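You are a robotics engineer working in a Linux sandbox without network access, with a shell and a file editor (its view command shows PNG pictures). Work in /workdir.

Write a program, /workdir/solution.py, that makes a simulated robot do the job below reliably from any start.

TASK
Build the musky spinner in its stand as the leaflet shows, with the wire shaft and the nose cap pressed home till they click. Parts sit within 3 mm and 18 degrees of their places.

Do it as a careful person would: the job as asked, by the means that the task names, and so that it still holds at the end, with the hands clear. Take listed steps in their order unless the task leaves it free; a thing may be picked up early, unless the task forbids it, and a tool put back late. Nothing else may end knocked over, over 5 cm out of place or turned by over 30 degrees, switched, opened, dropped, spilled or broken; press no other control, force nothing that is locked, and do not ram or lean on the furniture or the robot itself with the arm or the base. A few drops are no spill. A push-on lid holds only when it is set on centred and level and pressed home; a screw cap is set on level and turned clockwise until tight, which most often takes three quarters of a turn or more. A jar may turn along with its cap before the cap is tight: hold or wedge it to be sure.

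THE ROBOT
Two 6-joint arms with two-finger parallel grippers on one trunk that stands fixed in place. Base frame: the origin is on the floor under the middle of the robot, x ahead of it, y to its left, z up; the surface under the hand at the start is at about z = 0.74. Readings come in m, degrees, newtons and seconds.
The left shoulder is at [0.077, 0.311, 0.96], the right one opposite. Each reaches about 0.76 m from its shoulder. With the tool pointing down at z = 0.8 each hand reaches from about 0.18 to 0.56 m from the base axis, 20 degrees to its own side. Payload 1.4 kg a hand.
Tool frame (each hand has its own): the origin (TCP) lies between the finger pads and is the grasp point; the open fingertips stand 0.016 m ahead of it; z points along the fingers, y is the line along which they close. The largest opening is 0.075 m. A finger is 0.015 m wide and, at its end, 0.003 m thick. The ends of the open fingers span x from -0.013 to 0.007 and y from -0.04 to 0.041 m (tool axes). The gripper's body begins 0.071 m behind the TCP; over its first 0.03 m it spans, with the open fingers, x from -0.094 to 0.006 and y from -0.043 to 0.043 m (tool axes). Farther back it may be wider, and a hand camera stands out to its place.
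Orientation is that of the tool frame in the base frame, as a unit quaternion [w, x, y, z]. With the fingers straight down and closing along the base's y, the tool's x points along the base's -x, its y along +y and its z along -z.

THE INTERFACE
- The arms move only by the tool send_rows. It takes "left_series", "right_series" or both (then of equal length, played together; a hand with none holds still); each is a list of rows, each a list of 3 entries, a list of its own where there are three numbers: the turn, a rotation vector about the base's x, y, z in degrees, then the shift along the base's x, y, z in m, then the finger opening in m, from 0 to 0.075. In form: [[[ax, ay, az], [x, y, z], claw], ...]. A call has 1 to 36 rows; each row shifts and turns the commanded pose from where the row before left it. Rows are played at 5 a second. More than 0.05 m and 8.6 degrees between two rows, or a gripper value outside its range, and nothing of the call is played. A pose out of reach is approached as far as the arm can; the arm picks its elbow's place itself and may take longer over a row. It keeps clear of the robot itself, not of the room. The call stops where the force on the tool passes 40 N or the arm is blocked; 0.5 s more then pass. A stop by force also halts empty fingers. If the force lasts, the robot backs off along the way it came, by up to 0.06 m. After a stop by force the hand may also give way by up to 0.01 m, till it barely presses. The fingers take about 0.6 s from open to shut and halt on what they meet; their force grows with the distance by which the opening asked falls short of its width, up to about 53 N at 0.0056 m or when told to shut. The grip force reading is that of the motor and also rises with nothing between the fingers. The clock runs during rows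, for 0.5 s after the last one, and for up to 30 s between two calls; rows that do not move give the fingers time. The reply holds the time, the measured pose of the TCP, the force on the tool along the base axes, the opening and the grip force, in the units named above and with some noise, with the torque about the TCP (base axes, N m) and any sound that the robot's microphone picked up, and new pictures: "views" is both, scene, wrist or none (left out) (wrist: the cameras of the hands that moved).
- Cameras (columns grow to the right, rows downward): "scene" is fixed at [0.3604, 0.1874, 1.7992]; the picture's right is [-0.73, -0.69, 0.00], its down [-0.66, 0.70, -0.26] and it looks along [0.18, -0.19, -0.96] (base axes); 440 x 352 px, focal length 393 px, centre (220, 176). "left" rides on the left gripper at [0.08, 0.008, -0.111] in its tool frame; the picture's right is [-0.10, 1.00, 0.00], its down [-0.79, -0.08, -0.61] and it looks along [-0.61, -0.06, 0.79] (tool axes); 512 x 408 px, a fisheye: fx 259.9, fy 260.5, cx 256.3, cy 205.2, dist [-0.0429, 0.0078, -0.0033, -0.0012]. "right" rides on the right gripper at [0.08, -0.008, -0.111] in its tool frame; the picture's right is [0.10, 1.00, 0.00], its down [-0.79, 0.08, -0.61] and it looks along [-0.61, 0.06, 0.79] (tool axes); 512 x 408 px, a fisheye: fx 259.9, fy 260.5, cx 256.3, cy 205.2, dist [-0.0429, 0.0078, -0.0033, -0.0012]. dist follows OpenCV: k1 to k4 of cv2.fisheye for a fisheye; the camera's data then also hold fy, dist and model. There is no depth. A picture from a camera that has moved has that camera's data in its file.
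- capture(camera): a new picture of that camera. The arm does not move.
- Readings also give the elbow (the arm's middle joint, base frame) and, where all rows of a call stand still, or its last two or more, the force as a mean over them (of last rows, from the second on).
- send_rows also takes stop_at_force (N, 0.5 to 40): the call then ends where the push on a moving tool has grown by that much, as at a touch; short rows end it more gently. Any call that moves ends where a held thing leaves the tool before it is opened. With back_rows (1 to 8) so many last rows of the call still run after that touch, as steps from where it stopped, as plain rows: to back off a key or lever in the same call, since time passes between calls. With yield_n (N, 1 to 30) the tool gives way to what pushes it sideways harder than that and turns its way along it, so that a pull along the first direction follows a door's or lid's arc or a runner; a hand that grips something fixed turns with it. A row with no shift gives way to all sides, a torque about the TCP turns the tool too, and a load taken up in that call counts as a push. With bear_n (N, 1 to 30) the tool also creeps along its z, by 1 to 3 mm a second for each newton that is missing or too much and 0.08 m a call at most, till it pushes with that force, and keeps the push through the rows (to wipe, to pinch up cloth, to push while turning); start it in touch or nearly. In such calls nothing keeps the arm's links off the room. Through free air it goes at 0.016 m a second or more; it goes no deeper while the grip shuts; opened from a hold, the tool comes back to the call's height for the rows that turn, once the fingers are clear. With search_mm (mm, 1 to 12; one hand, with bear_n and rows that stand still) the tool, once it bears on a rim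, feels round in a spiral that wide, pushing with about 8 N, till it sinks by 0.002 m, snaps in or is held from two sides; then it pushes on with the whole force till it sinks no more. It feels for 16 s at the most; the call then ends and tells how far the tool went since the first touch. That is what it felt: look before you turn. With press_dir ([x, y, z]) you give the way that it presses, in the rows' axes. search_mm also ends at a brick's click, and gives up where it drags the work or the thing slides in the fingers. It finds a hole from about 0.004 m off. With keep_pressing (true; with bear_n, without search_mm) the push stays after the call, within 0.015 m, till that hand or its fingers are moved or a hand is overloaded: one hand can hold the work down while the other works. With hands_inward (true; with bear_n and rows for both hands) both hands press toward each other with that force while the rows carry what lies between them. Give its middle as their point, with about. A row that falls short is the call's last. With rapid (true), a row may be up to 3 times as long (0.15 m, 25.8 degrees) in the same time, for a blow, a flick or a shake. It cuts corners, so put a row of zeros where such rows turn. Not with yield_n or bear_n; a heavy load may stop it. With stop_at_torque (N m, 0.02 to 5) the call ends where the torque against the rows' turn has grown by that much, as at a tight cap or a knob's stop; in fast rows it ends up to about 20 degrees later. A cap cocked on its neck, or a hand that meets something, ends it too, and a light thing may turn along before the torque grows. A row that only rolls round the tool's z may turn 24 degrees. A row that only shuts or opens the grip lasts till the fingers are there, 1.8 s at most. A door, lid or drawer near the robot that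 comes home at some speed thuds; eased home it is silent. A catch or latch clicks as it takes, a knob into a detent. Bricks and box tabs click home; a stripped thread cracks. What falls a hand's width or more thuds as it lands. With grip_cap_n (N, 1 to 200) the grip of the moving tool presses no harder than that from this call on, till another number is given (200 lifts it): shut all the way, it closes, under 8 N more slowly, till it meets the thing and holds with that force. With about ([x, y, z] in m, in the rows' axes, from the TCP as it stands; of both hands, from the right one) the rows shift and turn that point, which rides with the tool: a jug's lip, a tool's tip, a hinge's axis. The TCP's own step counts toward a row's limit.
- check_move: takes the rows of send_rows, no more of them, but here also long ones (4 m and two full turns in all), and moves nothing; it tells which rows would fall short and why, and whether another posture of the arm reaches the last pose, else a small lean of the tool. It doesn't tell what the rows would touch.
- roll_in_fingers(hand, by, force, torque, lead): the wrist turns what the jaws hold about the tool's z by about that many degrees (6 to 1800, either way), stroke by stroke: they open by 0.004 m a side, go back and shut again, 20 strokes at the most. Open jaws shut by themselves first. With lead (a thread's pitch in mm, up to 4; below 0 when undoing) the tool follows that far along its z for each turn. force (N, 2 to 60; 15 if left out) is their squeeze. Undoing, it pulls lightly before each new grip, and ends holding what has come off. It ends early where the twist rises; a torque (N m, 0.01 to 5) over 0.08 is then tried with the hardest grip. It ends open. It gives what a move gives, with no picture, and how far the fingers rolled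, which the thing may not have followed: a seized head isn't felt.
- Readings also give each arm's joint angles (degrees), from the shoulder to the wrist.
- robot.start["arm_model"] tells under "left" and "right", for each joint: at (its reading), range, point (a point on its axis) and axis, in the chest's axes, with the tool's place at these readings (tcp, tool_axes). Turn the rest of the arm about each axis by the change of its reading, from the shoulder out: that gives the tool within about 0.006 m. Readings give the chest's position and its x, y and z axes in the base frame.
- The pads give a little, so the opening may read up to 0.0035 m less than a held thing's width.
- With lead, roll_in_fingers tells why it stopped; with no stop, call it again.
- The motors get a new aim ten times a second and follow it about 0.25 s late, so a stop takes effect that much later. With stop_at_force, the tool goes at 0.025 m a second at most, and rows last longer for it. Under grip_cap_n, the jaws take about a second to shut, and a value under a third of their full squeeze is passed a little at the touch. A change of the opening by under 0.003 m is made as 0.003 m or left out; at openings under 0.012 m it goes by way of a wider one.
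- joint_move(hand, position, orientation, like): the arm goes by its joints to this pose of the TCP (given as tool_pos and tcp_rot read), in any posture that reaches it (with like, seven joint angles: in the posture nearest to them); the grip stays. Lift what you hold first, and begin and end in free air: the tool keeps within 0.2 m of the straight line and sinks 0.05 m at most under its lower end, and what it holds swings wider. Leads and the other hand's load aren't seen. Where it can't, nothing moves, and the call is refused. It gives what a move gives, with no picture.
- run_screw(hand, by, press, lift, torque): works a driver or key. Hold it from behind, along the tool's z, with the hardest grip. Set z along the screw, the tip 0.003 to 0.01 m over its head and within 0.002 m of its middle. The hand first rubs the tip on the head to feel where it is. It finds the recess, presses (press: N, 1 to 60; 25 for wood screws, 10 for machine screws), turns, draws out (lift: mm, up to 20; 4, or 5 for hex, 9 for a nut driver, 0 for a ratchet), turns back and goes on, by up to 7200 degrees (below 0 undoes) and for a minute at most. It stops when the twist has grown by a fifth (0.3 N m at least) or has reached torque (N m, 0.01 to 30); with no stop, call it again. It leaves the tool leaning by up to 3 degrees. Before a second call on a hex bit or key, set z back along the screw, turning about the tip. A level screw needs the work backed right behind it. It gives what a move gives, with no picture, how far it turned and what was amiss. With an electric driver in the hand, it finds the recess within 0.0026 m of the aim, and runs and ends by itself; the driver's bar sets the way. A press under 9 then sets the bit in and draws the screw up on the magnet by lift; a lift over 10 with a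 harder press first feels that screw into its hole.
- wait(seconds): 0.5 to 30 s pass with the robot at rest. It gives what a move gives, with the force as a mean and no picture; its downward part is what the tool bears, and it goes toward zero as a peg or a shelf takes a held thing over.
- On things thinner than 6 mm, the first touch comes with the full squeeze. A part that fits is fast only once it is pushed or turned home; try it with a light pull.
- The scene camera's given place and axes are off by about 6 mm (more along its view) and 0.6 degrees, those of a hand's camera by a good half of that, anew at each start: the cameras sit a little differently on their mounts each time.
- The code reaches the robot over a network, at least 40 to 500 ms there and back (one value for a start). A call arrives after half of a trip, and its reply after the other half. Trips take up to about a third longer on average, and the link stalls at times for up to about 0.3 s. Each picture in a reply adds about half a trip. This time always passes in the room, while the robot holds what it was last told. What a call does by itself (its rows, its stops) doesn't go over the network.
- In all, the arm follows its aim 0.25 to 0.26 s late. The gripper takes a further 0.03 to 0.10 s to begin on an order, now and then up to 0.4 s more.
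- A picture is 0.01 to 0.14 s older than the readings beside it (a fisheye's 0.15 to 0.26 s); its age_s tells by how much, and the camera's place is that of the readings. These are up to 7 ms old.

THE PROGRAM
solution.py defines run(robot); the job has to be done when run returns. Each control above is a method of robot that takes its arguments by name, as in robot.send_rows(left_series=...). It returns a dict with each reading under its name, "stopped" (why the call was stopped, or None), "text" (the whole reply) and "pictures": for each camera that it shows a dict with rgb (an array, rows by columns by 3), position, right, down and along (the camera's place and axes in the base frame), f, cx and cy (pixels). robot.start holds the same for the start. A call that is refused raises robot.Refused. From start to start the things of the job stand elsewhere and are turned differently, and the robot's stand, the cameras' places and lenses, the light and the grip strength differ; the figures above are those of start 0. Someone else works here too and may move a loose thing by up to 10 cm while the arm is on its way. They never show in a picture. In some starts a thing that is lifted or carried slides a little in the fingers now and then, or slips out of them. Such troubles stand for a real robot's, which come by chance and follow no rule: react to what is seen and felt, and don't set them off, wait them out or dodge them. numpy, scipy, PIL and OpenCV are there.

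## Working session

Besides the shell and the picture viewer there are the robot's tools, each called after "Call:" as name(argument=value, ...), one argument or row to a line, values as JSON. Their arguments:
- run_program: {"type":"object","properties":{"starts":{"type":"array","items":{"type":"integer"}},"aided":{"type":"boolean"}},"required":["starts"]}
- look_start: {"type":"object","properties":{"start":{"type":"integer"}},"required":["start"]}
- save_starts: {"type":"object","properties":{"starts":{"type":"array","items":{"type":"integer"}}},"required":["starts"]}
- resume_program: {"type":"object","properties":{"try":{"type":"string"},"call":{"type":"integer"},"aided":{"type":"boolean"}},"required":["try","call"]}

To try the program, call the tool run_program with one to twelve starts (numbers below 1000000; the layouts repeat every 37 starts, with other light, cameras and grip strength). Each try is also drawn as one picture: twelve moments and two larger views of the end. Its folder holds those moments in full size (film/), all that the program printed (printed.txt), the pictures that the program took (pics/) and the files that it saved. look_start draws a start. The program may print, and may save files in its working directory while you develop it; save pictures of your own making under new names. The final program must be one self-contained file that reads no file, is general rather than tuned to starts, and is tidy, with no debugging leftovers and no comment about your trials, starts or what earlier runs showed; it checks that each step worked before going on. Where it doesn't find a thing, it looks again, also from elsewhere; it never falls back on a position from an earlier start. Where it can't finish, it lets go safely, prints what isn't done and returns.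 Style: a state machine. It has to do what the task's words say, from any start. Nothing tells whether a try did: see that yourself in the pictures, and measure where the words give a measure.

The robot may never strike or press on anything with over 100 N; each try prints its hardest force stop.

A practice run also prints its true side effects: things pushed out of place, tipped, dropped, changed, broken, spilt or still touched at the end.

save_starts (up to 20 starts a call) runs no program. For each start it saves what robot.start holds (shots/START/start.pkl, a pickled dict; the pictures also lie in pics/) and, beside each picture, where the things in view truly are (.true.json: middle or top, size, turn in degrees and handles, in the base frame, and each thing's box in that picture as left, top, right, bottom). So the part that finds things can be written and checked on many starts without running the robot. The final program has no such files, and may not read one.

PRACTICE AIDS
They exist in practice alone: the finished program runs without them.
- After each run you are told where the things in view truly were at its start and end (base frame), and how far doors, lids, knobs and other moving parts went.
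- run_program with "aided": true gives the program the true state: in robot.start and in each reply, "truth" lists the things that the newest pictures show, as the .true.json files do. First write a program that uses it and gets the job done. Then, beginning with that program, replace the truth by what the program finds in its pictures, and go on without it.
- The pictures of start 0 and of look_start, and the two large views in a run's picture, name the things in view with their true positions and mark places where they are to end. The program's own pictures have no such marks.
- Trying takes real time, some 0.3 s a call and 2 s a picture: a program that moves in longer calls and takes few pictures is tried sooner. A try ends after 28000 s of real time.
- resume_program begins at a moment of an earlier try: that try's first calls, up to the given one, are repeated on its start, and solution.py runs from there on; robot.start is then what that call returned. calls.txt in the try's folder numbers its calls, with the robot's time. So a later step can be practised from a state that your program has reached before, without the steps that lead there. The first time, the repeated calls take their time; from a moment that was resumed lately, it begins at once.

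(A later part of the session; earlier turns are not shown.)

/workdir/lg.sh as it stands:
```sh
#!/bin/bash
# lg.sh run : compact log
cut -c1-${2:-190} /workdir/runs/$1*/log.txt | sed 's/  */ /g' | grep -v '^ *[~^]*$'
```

```bash
cd /workdir; ./lg.sh 040_start75 200 | grep -v TEXT | cut -c1-220 | head -230
```

```text
[0] t=0 cpu=1 survey 
[44] t=136 cpu=28 find 
 [44] search stand 0.81 24 [ -6. -52.9 46.56] tilt 1
 [44] search skirt 0.85 24 [-43.12 243.02 15.87] tilt 0
 [44] search large twin spoon 0.91 24 [ 109.08 -223.85 18.78] tilt 0
 [44] search small twin spoon 0.67 24 [-66. 123.18 12.82] tilt 106
 [49] search small twin spoon 0.69 26 [-65.31 122.97 12.24] tilt 106
[49] t=175 cpu=51 arrange 
 [54] measure stand 0.97(182)/0.74(177) [ -6.29 -53.23 -0.05] tilt 1 [-0.04 0.07 -0.05 -0.27 0.57 0. ]
[54] t=190 cpu=53 fetch stand right SHIFT lean 30 cost 0.5 q [35. 34. 96. 19. 96. 12.]
 [57] register 278 [ 0.2 0.17 -0.12] part 0.84(176) [0.07 0.14 0.04]
 [57] register 278 [ 0.22 0.21 -0.04] part 0.84(176) [0.07 0.17 0.04]
 [67] held 0.73(159) [-1.76 -0.24 -1.1 -0.06 0.88 0.03] opening 22.1
[67] t=220 cpu=54 set_down stand 
[75] t=236 cpu=55 arrange stand 
 [80] measure stand 0.96(182)/0.74(178) [-89.45 -18.09 0.02] tilt 1 [ 1.05 -0.87 0.02 -0.38 0.76 0. ]
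[80] t=248 cpu=55 choose stand 
[80] t=248 cpu=56 fetch wire shaft right lean 62 cost 1.6 q [ 38. 58. 80. -22. 79. -7.]
 [83] register 165 [0.75 1.29 0.53] part 1.00(69) [-0.21 0.08 -0.05]
 [83] register 171 [0.78 0.83 0.75] part 1.00(70) [ 0.02 -0.08 -0.02]
 [91] held 0.80(87) [ 0.47 0.02 0.3 0.05 0.03 -0.12] opening 14.4
[91] t=274 cpu=57 offer wire shaft 
[96] t=294 cpu=60 align wire shaft 
 [98] obs foot [-0.6 -1.06 97.37] tilt 0.4 part 0.81(87)/0.63(30) [ 0.04 -0.04 -0.11] col 0.84(133)/0.83(161) [ 0.1 -0.3 -0.23] w 209 118deg
 [100] obs foot [-2.42 1.24 91.35] tilt 1.0 part 0.86(82)/0.71(33) [-0.01 -0.01 0.02] col 0.82(139)/0.87(161) [ 0.08 -0.31 0.05] 
 [102] obs foot [-0.44 1.12 87.74] tilt 0.3 part 0.81(82)/0.77(35) [-0.01 -0.16 -0.05] col 0.78(141)/0.85(161) [ 0.08 -0.3 -0.07] 
 [104] obs foot [-0.49 -0.3 84.37] tilt 0.4 part 0.86(83)/0.80(36) [-0.06 -0.16 -0.07] col 0.77(145)/0.88(158) [-0.03 0.01 -0.16] 
[104] t=301 cpu=61 thread wire shaft 
 [108] obs foot [-0.51 -0.4 71.5 ] tilt 0.3 part 0.91(75)/0.58(36) [ 0.07 0.03 -0.01] col 0.79(157)/0.88(157) [0.21 0.21 0.25] w 216 119deg
 [108] is_on offset [ 0.6 71.5] tug 0.0
[108] t=306 cpu=62 lower wire shaft 
[109] t=310 cpu=62 press wire shaft 
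 [111] press [-89.97 -18.82 75.17] F [ 0.1 1.2 -0.4] lag [-0.13 -0.15 -0.04 0.08 -0.27 0.1 ] op 14.4
 [113] press [-90.14 -18.7 75.13] F [0.6 0.1 0.6] lag [-0.06 0.14 0.03 -0.26 0.01 0.12] op 14.4
 [115] press [-89.57 -18.91 74.25] F [-0.4 0.1 1. ] lag [-0.19 -0. 0.15 -0.35 -0.19 -0.08] op 14.4
 [117] press [-88.85 -19.73 72.99] F [ 0.8 1.6 -1. ] lag [-0.16 -0.06 -0.13 0.23 -0.49 0.24] op 14.4
[117] t=322 cpu=62 release wire shaft 
[119] t=326 cpu=62 check wire shaft 
 [121] check 0.83(53)/0.87(77) [ 0.05 0.14 1.12 -0.3 -0.07 -0. ] yaw 20
[121] t=326 cpu=62 choose wire shaft 
 [125] measure skirt 0.77(93)/0.84(97) [-43.05 242.85 -0.83] tilt 0 [ 0.13 -0.1 -0.1 0.37 -0.28 -0. ]
[125] t=339 cpu=64 fetch skirt left lean 57 cost 0.7 q [ 7. 16. 155. -44. 95. 3.]
 [127] register 199 [-0.47 -0.66 0.86] part 0.76(91) [ 0.06 0.05 -0.03]
 [127] register 199 [-0.48 -0.78 0.96] part 0.77(91) [ 0.06 0.05 -0.02]
 [134] held 0.85(92) [ 0.59 -0.14 0.39 -0.17 -0.08 0.25] opening 13.0
[134] t=363 cpu=65 offer skirt 
[138] t=374 cpu=66 align skirt 
 [140] obs foot [ -0.42 4.43 276.63] tilt 1.1 part 0.77(91)/0.91(58) [-0.08 -0. -0.13] col 0.89(37)/0.89(115) [ 0.05 -0.07 -0.11] w 223 111deg
 [142] obs foot [ 0.66 -0.74 274.92] tilt 0.2 part 0.75(91)/0.87(60) [-0.16 0.09 0.08] col 0.92(36)/0.87(115) [0.25 0.15 0.02] 
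 [144] obs foot [ -0.08 -0.2 271.35] tilt 0.2 part 0.75(91)/0.87(60) [ 0.03 -0.04 -0.14] col 0.92(39)/0.90(113) [ 0.32 -0.38 0.07] 
[144] t=378 cpu=66 thread skirt 
 [148] obs foot [ 0.12 -0.43 255.29] tilt 0.4 part 0.73(92)/0.86(64) [-0.01 -0.01 -0.11] col 0.90(41)/0.92(110) [ 0.49 0.14 -0.04] w 216 109deg
 [148] is_on offset [ 0.45 255.29] tug 0.0
[148] t=384 cpu=66 lower skirt 
[156] t=406 cpu=67 release skirt 
[158] t=410 cpu=67 check skirt 
 [160] check 0.93(80)/0.92(63) [-0.23 -0.17 0.38 0.3 -0.23 0. ] yaw -40
[160] t=410 cpu=67 choose skirt 
 [165] measure small twin spoon 0.59(92)/0.74(104) [-67.68 133.97 9.32] tilt 104 [-0.26 -0.35 -0.26 -0.04 1.36 0.46]
[165] t=430 cpu=73 fetch small twin spoon left SHIFT lean 100 cost 1.9 q [ 24. 51. 73. 60. 90. -23.]
 [168] register 155 [ 0. -0.05 0.12] part 0.63(98) [-0.44 0.14 -0.09]
 [168] register 158 [-0.36 0.05 -0.11] part 0.59(105) [ 0.43 -0.48 0.24]
 [177] held 0.64(109) [-4.35 -0.16 -0.14 0.08 -8.3 -0.87] opening 2.0
[177] t=464 cpu=75 set_down small twin spoon 
[185] t=482 cpu=75 arrange small twin spoon 
[185] t=482 cpu=75 choose small twin spoon 
[185] t=482 cpu=76 fetch bullet weight right lean 57 cost 0.6 q [ 55. 40. 114. -33. 94. 1.]
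 [187] register 125 [-0. 0.4 0.15] part 0.95(41) [ 0.28 -0.13 0.01]
 [187] register 125 [0.42 0.38 0.49] part 0.95(41) [ 0.38 -0.16 0.02]
 [194] held 0.97(33) [ 0.76 -0.06 0.47 -0. -0.01 0. ] opening 14.7
[194] t=505 cpu=78 offer bullet weight 
[199] t=524 cpu=79 align bullet weight 
 [201] obs foot [ 0.48 -3.04 278.77] tilt 0.3 part 1.00(36)/0.50(17) [0.28 0.18 0.02] col 0.92(54)/0.90(146) [ 0.38 -0.05 0.14] w 222 110deg
 [203] obs foot [ 0.34 -0.8 275.66] tilt 0.2 part 1.00(36)/0.49(18) [ 0.03 0.03 -0.01] col 0.98(56)/0.92(145) [-0.13 -0.03 0.18] 
 [205] obs foot [ -1.07 0.59 270.94] tilt 0.3 part 1.00(36)/0.50(18) [ 0.02 0.02 -0. ] col 0.88(59)/0.89(145) [ 0.56 -0.68 -0.25] 
 [207] obs foot [ -0.73 1.29 267.1 ] tilt 0.1 part 1.00(36)/0.61(18) [ 0.13 0.12 -0. ] col 0.98(62)/0.87(146) [-0.1 0.33 0.01] 
 [209] obs foot [ 0.1 0.95 264.89] tilt 0.1 part 1.00(35)/0.72(18) [0.17 0.18 0.01] col 0.89(63)/0.87(146) [-0.02 0.08 0.13] 
[209] t=535 cpu=82 thread bullet weight 
 [214] is_on offset [ 0.34 252.53] tug 2.9
[214] t=544 cpu=82 lower bullet weight 
[219] t=558 cpu=82 release bullet weight 
[221] t=562 cpu=82 check bullet weight 
 [223] check 0.80(30)/1.00(39) [ 0.45 -0.11 0.74 0.11 0.21 0. ] yaw -10
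[223] t=562 cpu=82 choose bullet weight 
[223] t=562 cpu=83 fetch first red bead left lean 50 cost 0.4 q [ 51. 36. 116. -19. 89. -0.]
 [226] register 153 [-1.18 -0.22 0.35] part 0.72(25) [0.18 0.01 0.02]
 [226] register 152 [-1.3 -0.43 0.42] part 0.72(25) [ 0.15 -0.02 0.03]
 [235] held 0.45(20) [-0.62 0.02 -0.42 0. 0. -0. ] opening 12.6
[235] t=591 cpu=86 offer first red bead 
[240] t=610 cpu=88 align first red bead 
 [242] obs foot [ 2.11 3.6 279.39] tilt 0.4 part 0.50(20) [ 0.02 0.03 -0. ] col 0.88(68)/0.97(152) [ 0.34 -0.35 -0.12] w 221 109deg
 [244] obs foot [ 0.45 -0.33 276.62] tilt 0.3 part 0.53(19) [ 0.01 0.02 -0.01] col 0.90(70)/0.93(152) [ 0.62 -0.56 -0.45] 
 [246] obs foot [ 0.05 -0.02 270.64] tilt 0.3 part 0.53(19) [ 0.01 0.02 -0.01] col 0.95(76)/0.90(152) [ 0.4 -0.22 -0.28] 
[246] t=616 cpu=89 thread first red bead 
 [251] is_on offset [ 2.8 254.42] tug 3.9
[251] t=627 cpu=89 lower first red bead 
[255] t=638 cpu=89 release first red bead 
[257] t=643 cpu=89 check first red bead 
 [264] check 0.23(22)/0.50(22) None yaw 10
 [264] TROUBLE the first red bead is not on the stand
[264] t=656 cpu=91 recover first red bead 
[264] t=656 cpu=91 find first red bead 
 [269] search first red bead 0.86 2 [-47.47 -82.48 6.07] tilt 0
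[269] t=669 cpu=92 arrange first red bead 
[269] t=669 cpu=92 choose first red bead 
 [273] measure first red bead 1.00(21)/0.92(26) [-46.71 -82.61 0.28] tilt 0 [ 0.75 -0.13 0.21 0.02 0.01 0. ]
[273] t=680 cpu=95 fetch first red bead right lean 50 cost 0.4 q [ 26. 27. 138. -34. 71. -17.]
 [275] register 394 [0.65 0.31 0.24] part 0.88(26) [0.09 0.08 0.01]
 [275] register 394 [0.65 0.31 0.24] part 0.88(26) [0.09 0.08 0.01]
 [283] held 1.00(18) [-0.14 0.01 -0.09 -0. -0. 0. ] opening 12.0
[283] t=703 cpu=97 offer first red bead 
[287] t=711 cpu=98 align first red bead 
 [289] obs foot [ -3.05 -1.31 279.15] tilt 0.5 part 1.00(18) [ 0.01 -0.01 0. ] col 0.83(63)/0.84(157) [-0.31 1.42 -0.01] w 215 111deg
 [291] obs foot [ 0.84 1.22 276.35] tilt 0.3 part 1.00(18) [ 0. -0.01 -0. ] col 0.87(62)/0.88(156) [-0.16 -0.06 0.08] 
 [293] obs foot [ 0.04 0.7 268.98] tilt 0.1 part 0.94(18) [ 0. -0. -0.02] col 0.89(71)/0.88(155) [ 0.55 -0.65 -0.14] 
[293] t=716 cpu=99 thread first red bead 
 [295] STIR 0.0018000000000000002 [-88.29 -18.42 271.37]
[296] t=727 cpu=99 align first red bead 
 [298] obs foot [ 0.26 -0.33 274.77] tilt 0.2 part 1.00(18) [-0. 0. 0.01] col 0.85(66)/0.87(153) [ 0.75 -0.98 -0.12] w 216 110deg
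 [300] obs foot [ 1.02 1.16 275.61] tilt 0.3 part 0.94(18) [ 0. -0. 0.01] col 0.82(62)/0.84(153) [ 0.05 0.07 -0.05] 
 [302] obs foot [ 1.34 1.58 271.89] tilt 0.2 part 1.00(18) [-0. 0. -0.] col 0.89(67)/0.85(153) [-0.27 0.3 0.24] 
[302] t=731 cpu=99 thread first red bead 
 [304] STIR 0.0018000000000000002 [-87.73 -15.95 271.06]
[305] t=742 cpu=99 align first red bead 
 [307] obs foot [ 0.82 1.34 273.13] tilt 0.2 part 1.00(18) [-0. -0. -0.01] col 0.87(67)/0.84(152) [ 0.17 0.06 -0.02] w 213 110deg
 [309] obs foot [ -0.65 -0.12 275.65] tilt 0.2 part 1.00(18) [-0. 0.01 0. ] col 0.85(65)/0.87(152) [-0.19 -0.21 0.18] 
 [311] obs foot [ -1.72 -2.08 269.7 ] tilt 0.2 part 0.94(18) [ 0. -0. -0.01] col 0.83(72)/0.85(152) [0.28 0.02 0.01] 
 [313] obs foot [ -1.59 -1.92 267.2 ] tilt 0.1 part 0.94(18) [ 0. -0.01 -0.01] col 0.88(75)/0.90(152) [-0.08 0.21 0.21] 
[313] t=749 cpu=100 thread first red bead 
 [315] STIR 0.0018000000000000002 [-90.79 -18.16 270.86]
[316] t=759 cpu=100 align first red bead 
 [318] obs foot [ -1.38 -0.25 275.09] tilt 0.2 part 0.94(18) [ 0. -0. -0.] col 0.83(66)/0.85(152) [-0.16 0.19 0.01] w 214 111deg
 [320] obs foot [ 2.57 2.51 274.97] tilt 0.1 part 0.94(18) [ 0. -0. -0.01] col 0.82(61)/0.90(151) [ 0.22 -0.4 -0.05] 
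 [322] obs foot [ 2.61 2.37 270.45] tilt 0.1 part 0.94(18) [-0. 0. 0.] col 0.90(68)/0.86(151) [-0.11 0.03 -0.13] 
[322] t=764 cpu=101 thread first red bead 
 [324] STIR 0.0018000000000000002 [-84.83 -15.42 267.81]
 [325] is_on offset [ 4.09 258.81] tug 3.7
[326] t=777 cpu=101 align first red bead 
 [328] obs foot [ 2.59 2.51 273.56] tilt 0.2 part 0.94(18) [0. 0. 0.01] col 0.92(64)/0.84(150) [ 0.11 -0.13 -0.04] w 213 109deg
 [330] obs foot [ -2.4 -2.32 277.35] tilt 0.2 part 0.94(18) [ 0. -0. 0.] col 0.84(64)/0.88(150) [ 0.23 -0.07 0.14] 
 [332] obs foot [ -3.3 -2.22 272.09] tilt 0.0 part 0.94(18) [-0. 0.01 0. ] col 0.85(71)/0.87(150) [ 0.16 -0.26 -0.05] 
[332] t=782 cpu=101 thread first red bead 
 [334] STIR 0.0018000000000000002 [-94.96 -20.58 268.52]
 [335] is_on offset [ 1.83 259.92] tug -6.2
 [336] TROUBLE the first red bead does not go on
[336] t=796 cpu=101 recover first red bead 
 [343] measure stand 0.86(260)/0.92(263) [-88.59 -17.81 -0.4 ] tilt 0 [ 0.85 0.28 -0.4 -0.05 -0.05 0. ]
[343] t=813 cpu=102 offer first red bead 
[347] t=826 cpu=103 align first red bead 
 [349] obs foot [ 1.54 -2.22 279.38] tilt 0.5 part 0.94(18) [-0. -0. -0.01] col 0.87(61)/0.89(55) [-0.22 0.15 0.51] w 218 108deg
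 [351] obs foot [ 1.11 -1.62 274.14] tilt 0.1 part 0.94(18) [ 0. -0. -0.] col 0.82(67)/0.86(55) [-0.23 0.3 0.09] 
 [353] obs foot [ -0.1 0.23 270.3 ] tilt 0.0 part 0.94(18) [-0. 0. 0.] col 0.90(70)/0.83(55) [-0.01 -0.34 0.07] 
[353] t=831 cpu=103 thread first red bead 
 [355] STIR 0.0018000000000000002 [-89.28 -16.53 270.79]
[356] t=842 cpu=103 align first red bead 
 [358] obs foot [ -0.6 0.86 273.23] tilt 0.3 part 0.94(18) [ 0. -0.01 -0.01] col 0.86(67)/0.91(56) [-0.3 0.3 -0.11] w 214 109deg
 [360] obs foot [ 0.89 1.98 274.99] tilt 0.4 part 0.94(18) [-0. 0. 0.] col 0.89(63)/0.91(55) [ 0.36 -0.48 -0.17] 
 [362] obs foot [ 1.85 1.53 272.94] tilt 0.0 part 0.94(18) [-0. 0. 0.01] col 0.88(66)/0.85(55) [-0.26 -0.15 -0.02] 
[362] t=846 cpu=104 thread first red bead 
 [364] STIR 0.0018000000000000002 [-84.6 -16.04 268.99]
[365] t=857 cpu=104 align first red bead 
 [367] obs foot [ 1.95 0.91 273.86] tilt 0.1 part 0.94(18) [0. 0. 0.] col 0.88(65)/0.87(55) [ 0.27 -0.16 0.05] w 215 108deg
 [369] obs foot [ -0.47 -0.71 275.54] tilt 0.1 part 0.94(18) [ 0. -0. -0.] col 0.89(65)/0.84(56) [-0.13 0.17 0.23] 
 [371] obs foot [ -1.94 -1.9 270.28] tilt 0.1 part 0.94(18) [-0. 0. 0.01] col 0.93(71)/0.84(56) [ 0.17 0.11 -0.11] 
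 [373] obs foot [ -1.9 -1.62 266.83] tilt 0.1 part 0.94(18) [-0. 0. 0.] col 0.88(75)/0.80(56) [ 0.13 -0.19 -0.22] 
[373] t=865 cpu=105 thread first red bead 
 [375] STIR 0.0018000000000000002 [-91.98 -19.02 270.11]
[376] t=875 cpu=105 align first red bead 
 [378] obs foot [ -1.91 -0.91 273.17] tilt 0.3 part 0.94(18) [-0.01 0.01 -0.02] col 0.90(68)/0.82(56) [-0.19 0.55 0.14] w 214 109deg
 [380] obs foot [ 1.69 2.57 275.25] tilt 0.3 part 0.94(18) [-0.01 0.01 0. ] col 0.95(62)/0.80(56) [ 0.07 0.17 -0.04] 
 [382] obs foot [ 1.92 2.75 271.37] tilt 0.2 part 0.94(18) [-0.01 0.01 0. ] col 0.90(68)/0.80(56) [ 0.09 -0.18 0.04] 
[382] t=880 cpu=105 thread first red bead 
 [387] is_on offset [ 3.95 255.45] tug 4.7
[388] t=894 cpu=105 align first red bead 
 [390] obs foot [ 3.75 2.96 273.5 ] tilt 0.3 part 0.94(18) [-0. -0. -0.01] col 0.92(61)/0.82(56) [-0.15 0.12 0.16] w 213 107deg
 [392] obs foot [ -1.5 -2.78 276.35] tilt 0.4 part 0.94(18) [-0. 0. -0.] col 0.93(65)/0.83(56) [0.13 0.14 0.13] 
 [394] obs foot [ -3.21 -3.74 270.82] tilt 0.2 part 0.94(18) [-0.01 0.01 0.01] col 0.90(73)/0.82(56) [ 0.09 -0.37 0.1 ] 
 [396] obs foot [ -3.54 -2.63 268.81] tilt 0.2 part 0.94(18) [-0.01 0.01 -0. ] col 0.85(74)/0.83(56) [ 0.1 0.19 -0.25] 
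 [398] obs foot [ -3.81 -1.75 265.41] tilt 0.3 part 0.94(18) [-0.01 0.01 -0. ] col 0.87(77)/0.84(56) [-0.1 -0.07 -0.04] 
 [400] obs foot [ -3.57 -1.97 265.6 ] tilt 0.3 part 0.94(18) [-0. 0. -0.01] col 0.91(77)/0.85(56) [ 0.28 -0.03 -0.08] 
 [402] obs foot [ -2.25 -2.24 265.95] tilt 0.1 part 0.94(18) [ 0. -0. -0.01] col 0.85(77)/0.84(56) [ 0.04 -0.22 0.11] 
[402] t=908 cpu=107 thread first red bead 
 [404] STIR 0.0018000000000000002 [-90.98 -22.78 269.13]
 [405] TROUBLE the first red bead does not go on
[405] t=918 cpu=107 recover first red bead 
 [411] measure stand 0.91(260)/0.84(264) [-88.95 -18.02 -0.3 ] tilt 0 [-0.36 -0.2 -0.3 -0.04 0.11 0. ]
[411] t=933 cpu=108 offer first red bead 
[415] t=939 cpu=108 align first red bead 
 [417] obs foot [ -0.13 -0.91 281.56] tilt 0.2 part 0.94(18) [-0.01 0.01 0.02] col 0.79(55)/0.85(151) [ 0.12 0.45 -0.21] w 216 112deg
 [419] obs foot [ -0.01 -0.54 275.46] tilt 0.1 part 0.94(18) [-0.01 0.01 0.01] col 0.85(66)/0.88(151) [0.01 0.16 0.3 ] 
 [421] obs foot [ -0.6 0.51 269.57] tilt 0.0 part 1.00(18) [-0.01 0.01 0.01] col 0.95(70)/0.87(151) [ 0.24 -0.27 -0.06] 
[421] t=944 cpu=109 thread first red bead 
 [423] STIR 0.0018000000000000002 [-88.23 -15.71 271.16]
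[424] t=955 cpu=109 align first red bead 
 [426] obs foot [ -0.42 0.87 273.49] tilt 0.0 part 0.94(18) [-0. 0. -0.01] col 0.83(68)/0.87(152) [-0.18 0.35 0.1 ] w 213 111deg
 [428] obs foot [ 1.1 1.72 276.16] tilt 0.2 part 1.00(18) [ 0. -0. 0.01] col 0.91(62)/0.86(151) [-0.11 -0.13 -0.12] 
 [430] obs foot [ 1.15 1.73 270.93] tilt 0.2 part 1.00(18) [ 0. -0. -0.] col 0.88(68)/0.86(152) [-0.07 -0.06 0.13] 
[430] t=960 cpu=110 thread first red bead 
 [432] STIR 0.0018000000000000002 [-86. -16.01 269.71]
[433] t=970 cpu=110 align first red bead 
 [435] obs foot [ 1.69 1.37 272.89] tilt 0.3 part 0.94(18) [-0.01 0.01 -0.01] col 0.86(67)/0.85(153) [ 0.39 -0.26 0.01] w 214 110deg
 [437] obs foot [ -0.42 -0.7 276.66] tilt 0.3 part 0.94(18) [ 0. -0. 0.01] col 0.84(64)/0.86(153) [ 0.22 -0.17 -0.03] 
 [439] obs foot [ -1.89 -2.6 269.65] tilt 0.2 part 0.94(18) [-0. 0.01 0. ] col 0.85(73)/0.84(153) [-0.33 0.4 0.35] 
 [441] obs foot [ -2.11 -1.51 267.22] tilt 0.1 part 1.00(18) [-0. 0. 0.] col 0.80(75)/0.86(153) [0.04 0.14 0.09] 
[441] t=978 cpu=110 thread first red bead 
 [443] STIR 0.0018000000000000002 [-89.33 -18.14 270.68]
[444] t=988 cpu=110 align first red bead 
 [446] obs foot [ -0.9 -0.58 273.26] tilt 0.6 part 0.94(18) [-0. 0. -0.01] col 0.82(68)/0.87(153) [ 0.45 -0.54 -0.3 ] w 215 111deg
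 [448] obs foot [ 1.73 3.09 276.31] tilt 0.4 part 0.94(18) [0. 0. 0.02] col 0.84(60)/0.86(152) [-0.36 0.4 0.16] 
 [450] obs foot [ 2.69 2.31 268.41] tilt 0.2 part 0.94(18) [-0. 0. -0.] col 0.88(71)/0.86(152) [-0.22 -0.12 0.03] 
[450] t=993 cpu=111 thread first red bead 
 [452] STIR 0.0018000000000000002 [-85.01 -15.07 268.06]
 [453] is_on offset [ 3.48 259.17] tug 3.9
[454] t=1006 cpu=111 align first red bead 
 [456] obs foot [ 2.87 2.21 275.11] tilt 0.4 part 1.00(18) [-0. 0. 0.01] col 0.81(62)/0.87(152) [-0.41 0.49 0.11] w 214 110deg
 [458] obs foot [ -2.94 -3.1 275.46] tilt 0.2 part 1.00(18) [ 0. -0. -0.] col 0.90(68)/0.88(152) [ 0.51 -0.31 -0. ] 
 [460] obs foot [ -2.8 -2.72 271.08] tilt 0.2 part 1.00(18) [-0. 0. -0.] col 0.80(71)/0.89(152) [-0.02 -0.11 -0.18] 
[460] t=1011 cpu=112 thread first red bead 
 [462] STIR 0.0018000000000000002 [-92.75 -21.34 269.17]
 [463] TROUBLE the first red bead does not go on
[463] t=1022 cpu=112 recover first red bead 
[465] t=1025 cpu=112 set_down first red bead 
[471] t=1041 cpu=112 arrange first red bead 
[471] t=1041 cpu=112 choose first red bead 
 [475] search first red bead 0.90 2 [ 39.73 -151.96 6.17] tilt 93
 [475] measure first red bead 0.96(26)/0.84(25) [ 38.18 -146.17 6.52] tilt 93 [-0.17 -0.45 -0.31 3.22 0.68 3. ]
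[475] t=1056 cpu=114 fetch first red bead right lean 90 cost 3.2 q [13. 56. 65. 58. 85. 87.]
 [477] register 151 [-0.64 -0.42 -0.37] part 0.85(26) [-0.06 0.03 -0.01]
 [477] register 150 [-0.74 -0.44 -0.37] part 0.85(26) [-0.08 0.01 -0.01]
 [484] held 0.95(19) [-0.1 -0.01 -0.06 0. 0. 0. ] opening 11.8
```

```bash
cd /workdir; ./lg.sh 040_start75 200 | grep -v TEXT | cut -c1-200 | sed -n 230,400p; ls runs/040_start75; ls runs/040_start75/fits | head -100 | tr '\n' ' '
```

```text
 [484] held 0.95(19) [-0.1 -0.01 -0.06 0. 0. 0. ] opening 11.8
[484] t=1075 cpu=114 offer first red bead 
[489] t=1090 cpu=115 align first red bead 
 [491] obs foot [ 1.38 -1.54 281.93] tilt 0.3 part 0.95(19) [-0.06 -0.03 0.1 ] col 0.99(53)/0.93(131) [ 0.28 0.51 -0.21] w 194 99deg
 [493] obs foot [ 0.22 -1.43 274.87] tilt 0.3 part 0.95(19) [-0. -0.02 0.01] col 0.96(56)/0.91(131) [-0.16 0.37 -0.02] 
 [495] obs foot [ 0.11 0.07 269.44] tilt 0.1 part 0.95(19) [ 0. -0. -0.01] col 1.00(59)/0.91(131) [-0.35 0.3 0.18] 
[495] t=1095 cpu=116 thread first red bead 
 [500] is_on offset [ 2.14 250.71] tug 5.3
[500] t=1105 cpu=116 lower first red bead 
[505] t=1117 cpu=116 release first red bead 
[507] t=1121 cpu=116 check first red bead 
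 [509] check 0.76(21)/1.00(19) [ 0.47 -0.28 0.2 -0.04 0.02 -0. ] yaw 100
[509] t=1121 cpu=116 choose first red bead 
[509] t=1121 cpu=117 fetch brass body left lean 50 cost 0.8 q [ 25. 16. 146. -19. 122. 32.]
 [511] register 135 [-0.63 0.14 0.6 ] part 0.67(43) [-0.01 -0.07 -0.01]
 [511] register 135 [-0.63 0.14 0.6 ] part 0.67(43) [-0.01 -0.07 -0.01]
 [518] held 0.80(30) [ 0.6 -0. 0.4 -0. 0.01 0. ] opening 12.0
[518] t=1144 cpu=118 offer brass body 
[522] t=1160 cpu=120 align brass body 
 [524] obs foot [ 0.86 1.75 279.07] tilt 0.5 part 0.87(31)/0.74(19) [-0.39 0.28 -0.04] col 0.87(63)/0.91(163) [-0.96 1.76 -0.25] w 218 112deg
 [526] obs foot [ 0.3 -0.02 273.33] tilt 0.2 part 0.88(32)/0.68(19) [-0.43 0.33 -0.04] col 0.88(68)/0.91(163) [0.12 0.16 0.2 ] 
 [528] obs foot [ 0.18 0.12 271.29] tilt 0.2 part 0.88(32)/0.65(20) [-0.04 0.05 -0. ] col 0.87(69)/0.91(163) [-0.03 -0.25 0.21] 
[528] t=1165 cpu=121 thread brass body 
 [533] is_on offset [ 0.78 253.32] tug 3.3
[533] t=1176 cpu=121 lower brass body 
[537] t=1186 cpu=121 release brass body 
[539] t=1191 cpu=121 check brass body 
 [541] check 0.95(40)/0.97(33) [ 0.42 0.37 0.04 -0.02 0.19 -0. ] yaw -60
[541] t=1191 cpu=122 choose brass body 
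[541] t=1191 cpu=124 fetch green bead left lean 50 cost 0.7 q [ 56. 44. 100. -11. 94. 4.]
 [544] register 174 [-1.15 -0.71 0.58] part 0.80(25) [-0.05 -0.05 0. ]
 [544] register 176 [-1.39 -0.75 0.74] part 0.80(25) [-0.09 -0.1 0.01]
 [553] held 0.67(21) [ 0.72 0. 0.48 0. -0. -0. ] opening 12.6
[553] t=1219 cpu=125 offer green bead 
[558] t=1236 cpu=126 align green bead 
 [560] obs foot [ 0.98 2.06 277.66] tilt 0.3 part 0.65(20) [-0. -0.02 0.09] col 0.74(97)/0.95(185) [ 0.11 0.13 -0.41] w 220 111deg
 [562] obs foot [ -0.43 1.39 274.03] tilt 0.2 part 0.65(20) [-0. -0.01 0. ] col 0.75(100)/0.92(186) [ 0.5 -0.45 -0.07] 
 [564] obs foot [ -1.27 1.07 270.24] tilt 0.1 part 0.65(20) [-0.01 -0.01 0.02] col 0.80(105)/0.93(187) [ 0.66 -0.78 -0.51] 
 [566] obs foot [ -0.75 0.61 266.57] tilt 0.2 part 0.65(20) [ 0. 0. -0.] col 0.82(111)/0.93(187) [ 0.4 -0.08 -0.32] 
 [568] obs foot [ -0.27 -0.46 266.45] tilt 0.1 part 0.65(20) [-0. -0.01 0.02] col 0.81(111)/0.95(187) [ 0.14 -0.01 0.03] 
[568] t=1246 cpu=128 thread green bead 
 [570] STIR 0.0018000000000000002 [-86.31 -21.93 263.99]
 [574] is_on offset [ 4.15 256.73] tug 4.2
[574] t=1261 cpu=128 lower green bead 
[577] t=1270 cpu=128 release green bead 
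[579] t=1274 cpu=128 check green bead 
 [586] check 0.22(21)/0.30(20) None yaw 10
 [586] TROUBLE the green bead is not on the stand
[586] t=1288 cpu=129 recover green bead 
[586] t=1288 cpu=129 find green bead 
 [591] search green bead 0.62 2 [ -31.86 -129.56 6.87] tilt 90
 [597] search green bead 0.83 4 [ -27.37 -116.02 6.11] tilt 0
[597] t=1327 cpu=139 arrange green bead 
[597] t=1327 cpu=139 choose green bead 
 [602] measure green bead 1.00(23)/0.82(18) [ -26.92 -116.08 0.11] tilt 0 [ 0.45 -0.07 0.01 -0.01 0.02 -0. ]
[602] t=1343 cpu=146 fetch green bead right SHIFT lean 25 cost 3.3 q [ 23. 35. 102. 22. 70. -45.]
 [604] register 250 [0.09 0.86 0.28] part 0.00(0) [0. 0. 0.]
 [604] register 252 [0.12 0.88 0.34] part 0.00(0) [0. 0. 0.]
 [604] TROUBLE the green bead is not where it was
[604] t=1355 cpu=146 recover green bead 
[604] t=1355 cpu=146 reorient green bead 
[612] t=1372 cpu=153 find green bead 
 [616] search green bead 0.55 2 [-178.81 -223.73 -1.27] tilt 89
 [621] search green bead 0.97 4 [ -27.9 -116.07 6.18] tilt 91
[621] t=1405 cpu=159 arrange green bead 
[621] t=1405 cpu=159 choose green bead 
 [627] measure green bead 0.90(21)/0.80(20) [ -33.32 -116.84 6.61] tilt 91 [ 0.55 -0.12 0.35 -0.02 0.21 -0.14]
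 [627] TROUBLE the green bead cannot be taken
[627] t=1430 cpu=162 recover green bead 
[627] t=1430 cpu=162 find green bead 
[627] t=1430 cpu=162 arrange green bead 
[627] t=1430 cpu=162 choose green bead 
 [633] measure green bead 0.92(24)/0.70(20) [ -33.16 -116.71 6.62] tilt 91 [ 0.16 0.12 0.02 -0.03 0.39 0.46]
 [633] TROUBLE the green bead cannot be taken
[633] t=1456 cpu=166 recover green bead 
[633] t=1456 cpu=166 reorient green bead 
[641] t=1475 cpu=172 find green bead 
[641] t=1475 cpu=172 arrange green bead 
[641] t=1475 cpu=172 choose green bead 
 [646] measure green bead 0.88(24)/0.75(20) [ -33. -116.72 6.57] tilt 91 [ 0.16 -0.01 -0.05 0.06 -0.44 0.22]
 [646] TROUBLE the green bead cannot be taken
[646] t=1496 cpu=174 recover green bead 
[646] t=1496 cpu=174 find green bead 
[646] t=1496 cpu=174 arrange green bead 
[646] t=1496 cpu=174 choose green bead 
 [651] measure green bead 0.92(24)/0.61(18) [ -32.99 -116.63 6.5 ] tilt 91 [ 0. 0.09 -0.07 -0.03 0.3 0.21]
 [651] TROUBLE the green bead cannot be taken
[651] t=1516 cpu=176 recover green bead 
[651] t=1516 cpu=176 reorient green bead 
[659] t=1533 cpu=183 find green bead 
[659] t=1533 cpu=183 arrange green bead 
[659] t=1533 cpu=183 choose green bead 
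 [663] measure green bead 0.92(24)/0.67(18) [ -32.91 -116.76 6.29] tilt 92 [ 0.08 -0.12 -0.21 -0.08 0.62 0.01]
 [663] TROUBLE the green bead cannot be taken
[663] t=1550 cpu=185 recover green bead 
[663] t=1550 cpu=185 find green bead 
[663] t=1550 cpu=185 arrange green bead 
[663] t=1550 cpu=185 choose green bead 
 [667] measure green bead 0.92(24)/0.88(18) [ -33.05 -116.7 6.81] tilt 92 [-0.14 0.06 0.52 -0.01 0.11 0.07]
 [667] TROUBLE the green bead cannot be taken
[667] t=1566 cpu=186 give_up green bead 
[667] t=1566 cpu=186 finish green bead 
[671] t=1577 cpu=187 report green bead 
calls.txt
film
film.png
fits
log.txt
pics
printed.txt
rec.pkl
solution.py
states
044_search_large.png 044_search_skirt.png 044_search_small.png 044_search_stand.png 049_search_small.png 054_measure.png 057_pick.png 067_held.png 080_measure.png 083_pick.png 091_held.png 098_observe.png 100_observe.png 102_observe.png 104_observe.png 108_observe.png 121_check.png 125_measure.png 127_pick.png 134_held.png 140_observe.png 142_observe.png 144_observe.png 148_observe.png 160_check.png 165_measure.png 168_pick.png 177_held.png 187_pick.png 194_held.png 201_observe.png 203_observe.png 205_observe.png 207_observe.png 209_observe.png 223_check.png 226_pick.png 235_held.png 242_observe.png 244_observe.png 246_observe.png 264_check.png 269_search_first.png 273_measure.png 275_pick.png 283_held.png 289_observe.png 291_observe.png 293_observe.png 298_observe.png 300_observe.png 302_observe.png 307_observe.png 309_observe.png 311_observe.png 313_observe.png 318_observe.png 320_observe.png 322_observe.png 328_observe.png 330_observe.png 332_observe.png 343_measure.png 349_observe.png 351_observe.png 353_observe.png 358_observe.png 360_observe.png 362_observe.png 367_observe.png 369_observe.png 371_observe.png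 373_observe.png 378_observe.png 380_observe.png 382_observe.png 390_observe.png 392_observe.png 394_observe.png 396_observe.png 398_observe.png 400_observe.png 402_observe.png 411_measure.png 417_observe.png 419_observe.png 421_observe.png 426_observe.png 428_observe.png 430_observe.png 435_observe.png 437_observe.png 439_observe.png 441_observe.png 446_observe.png 448_observe.png 450_observe.png 456_observe.png 458_observe.png 460_observe.png 
```

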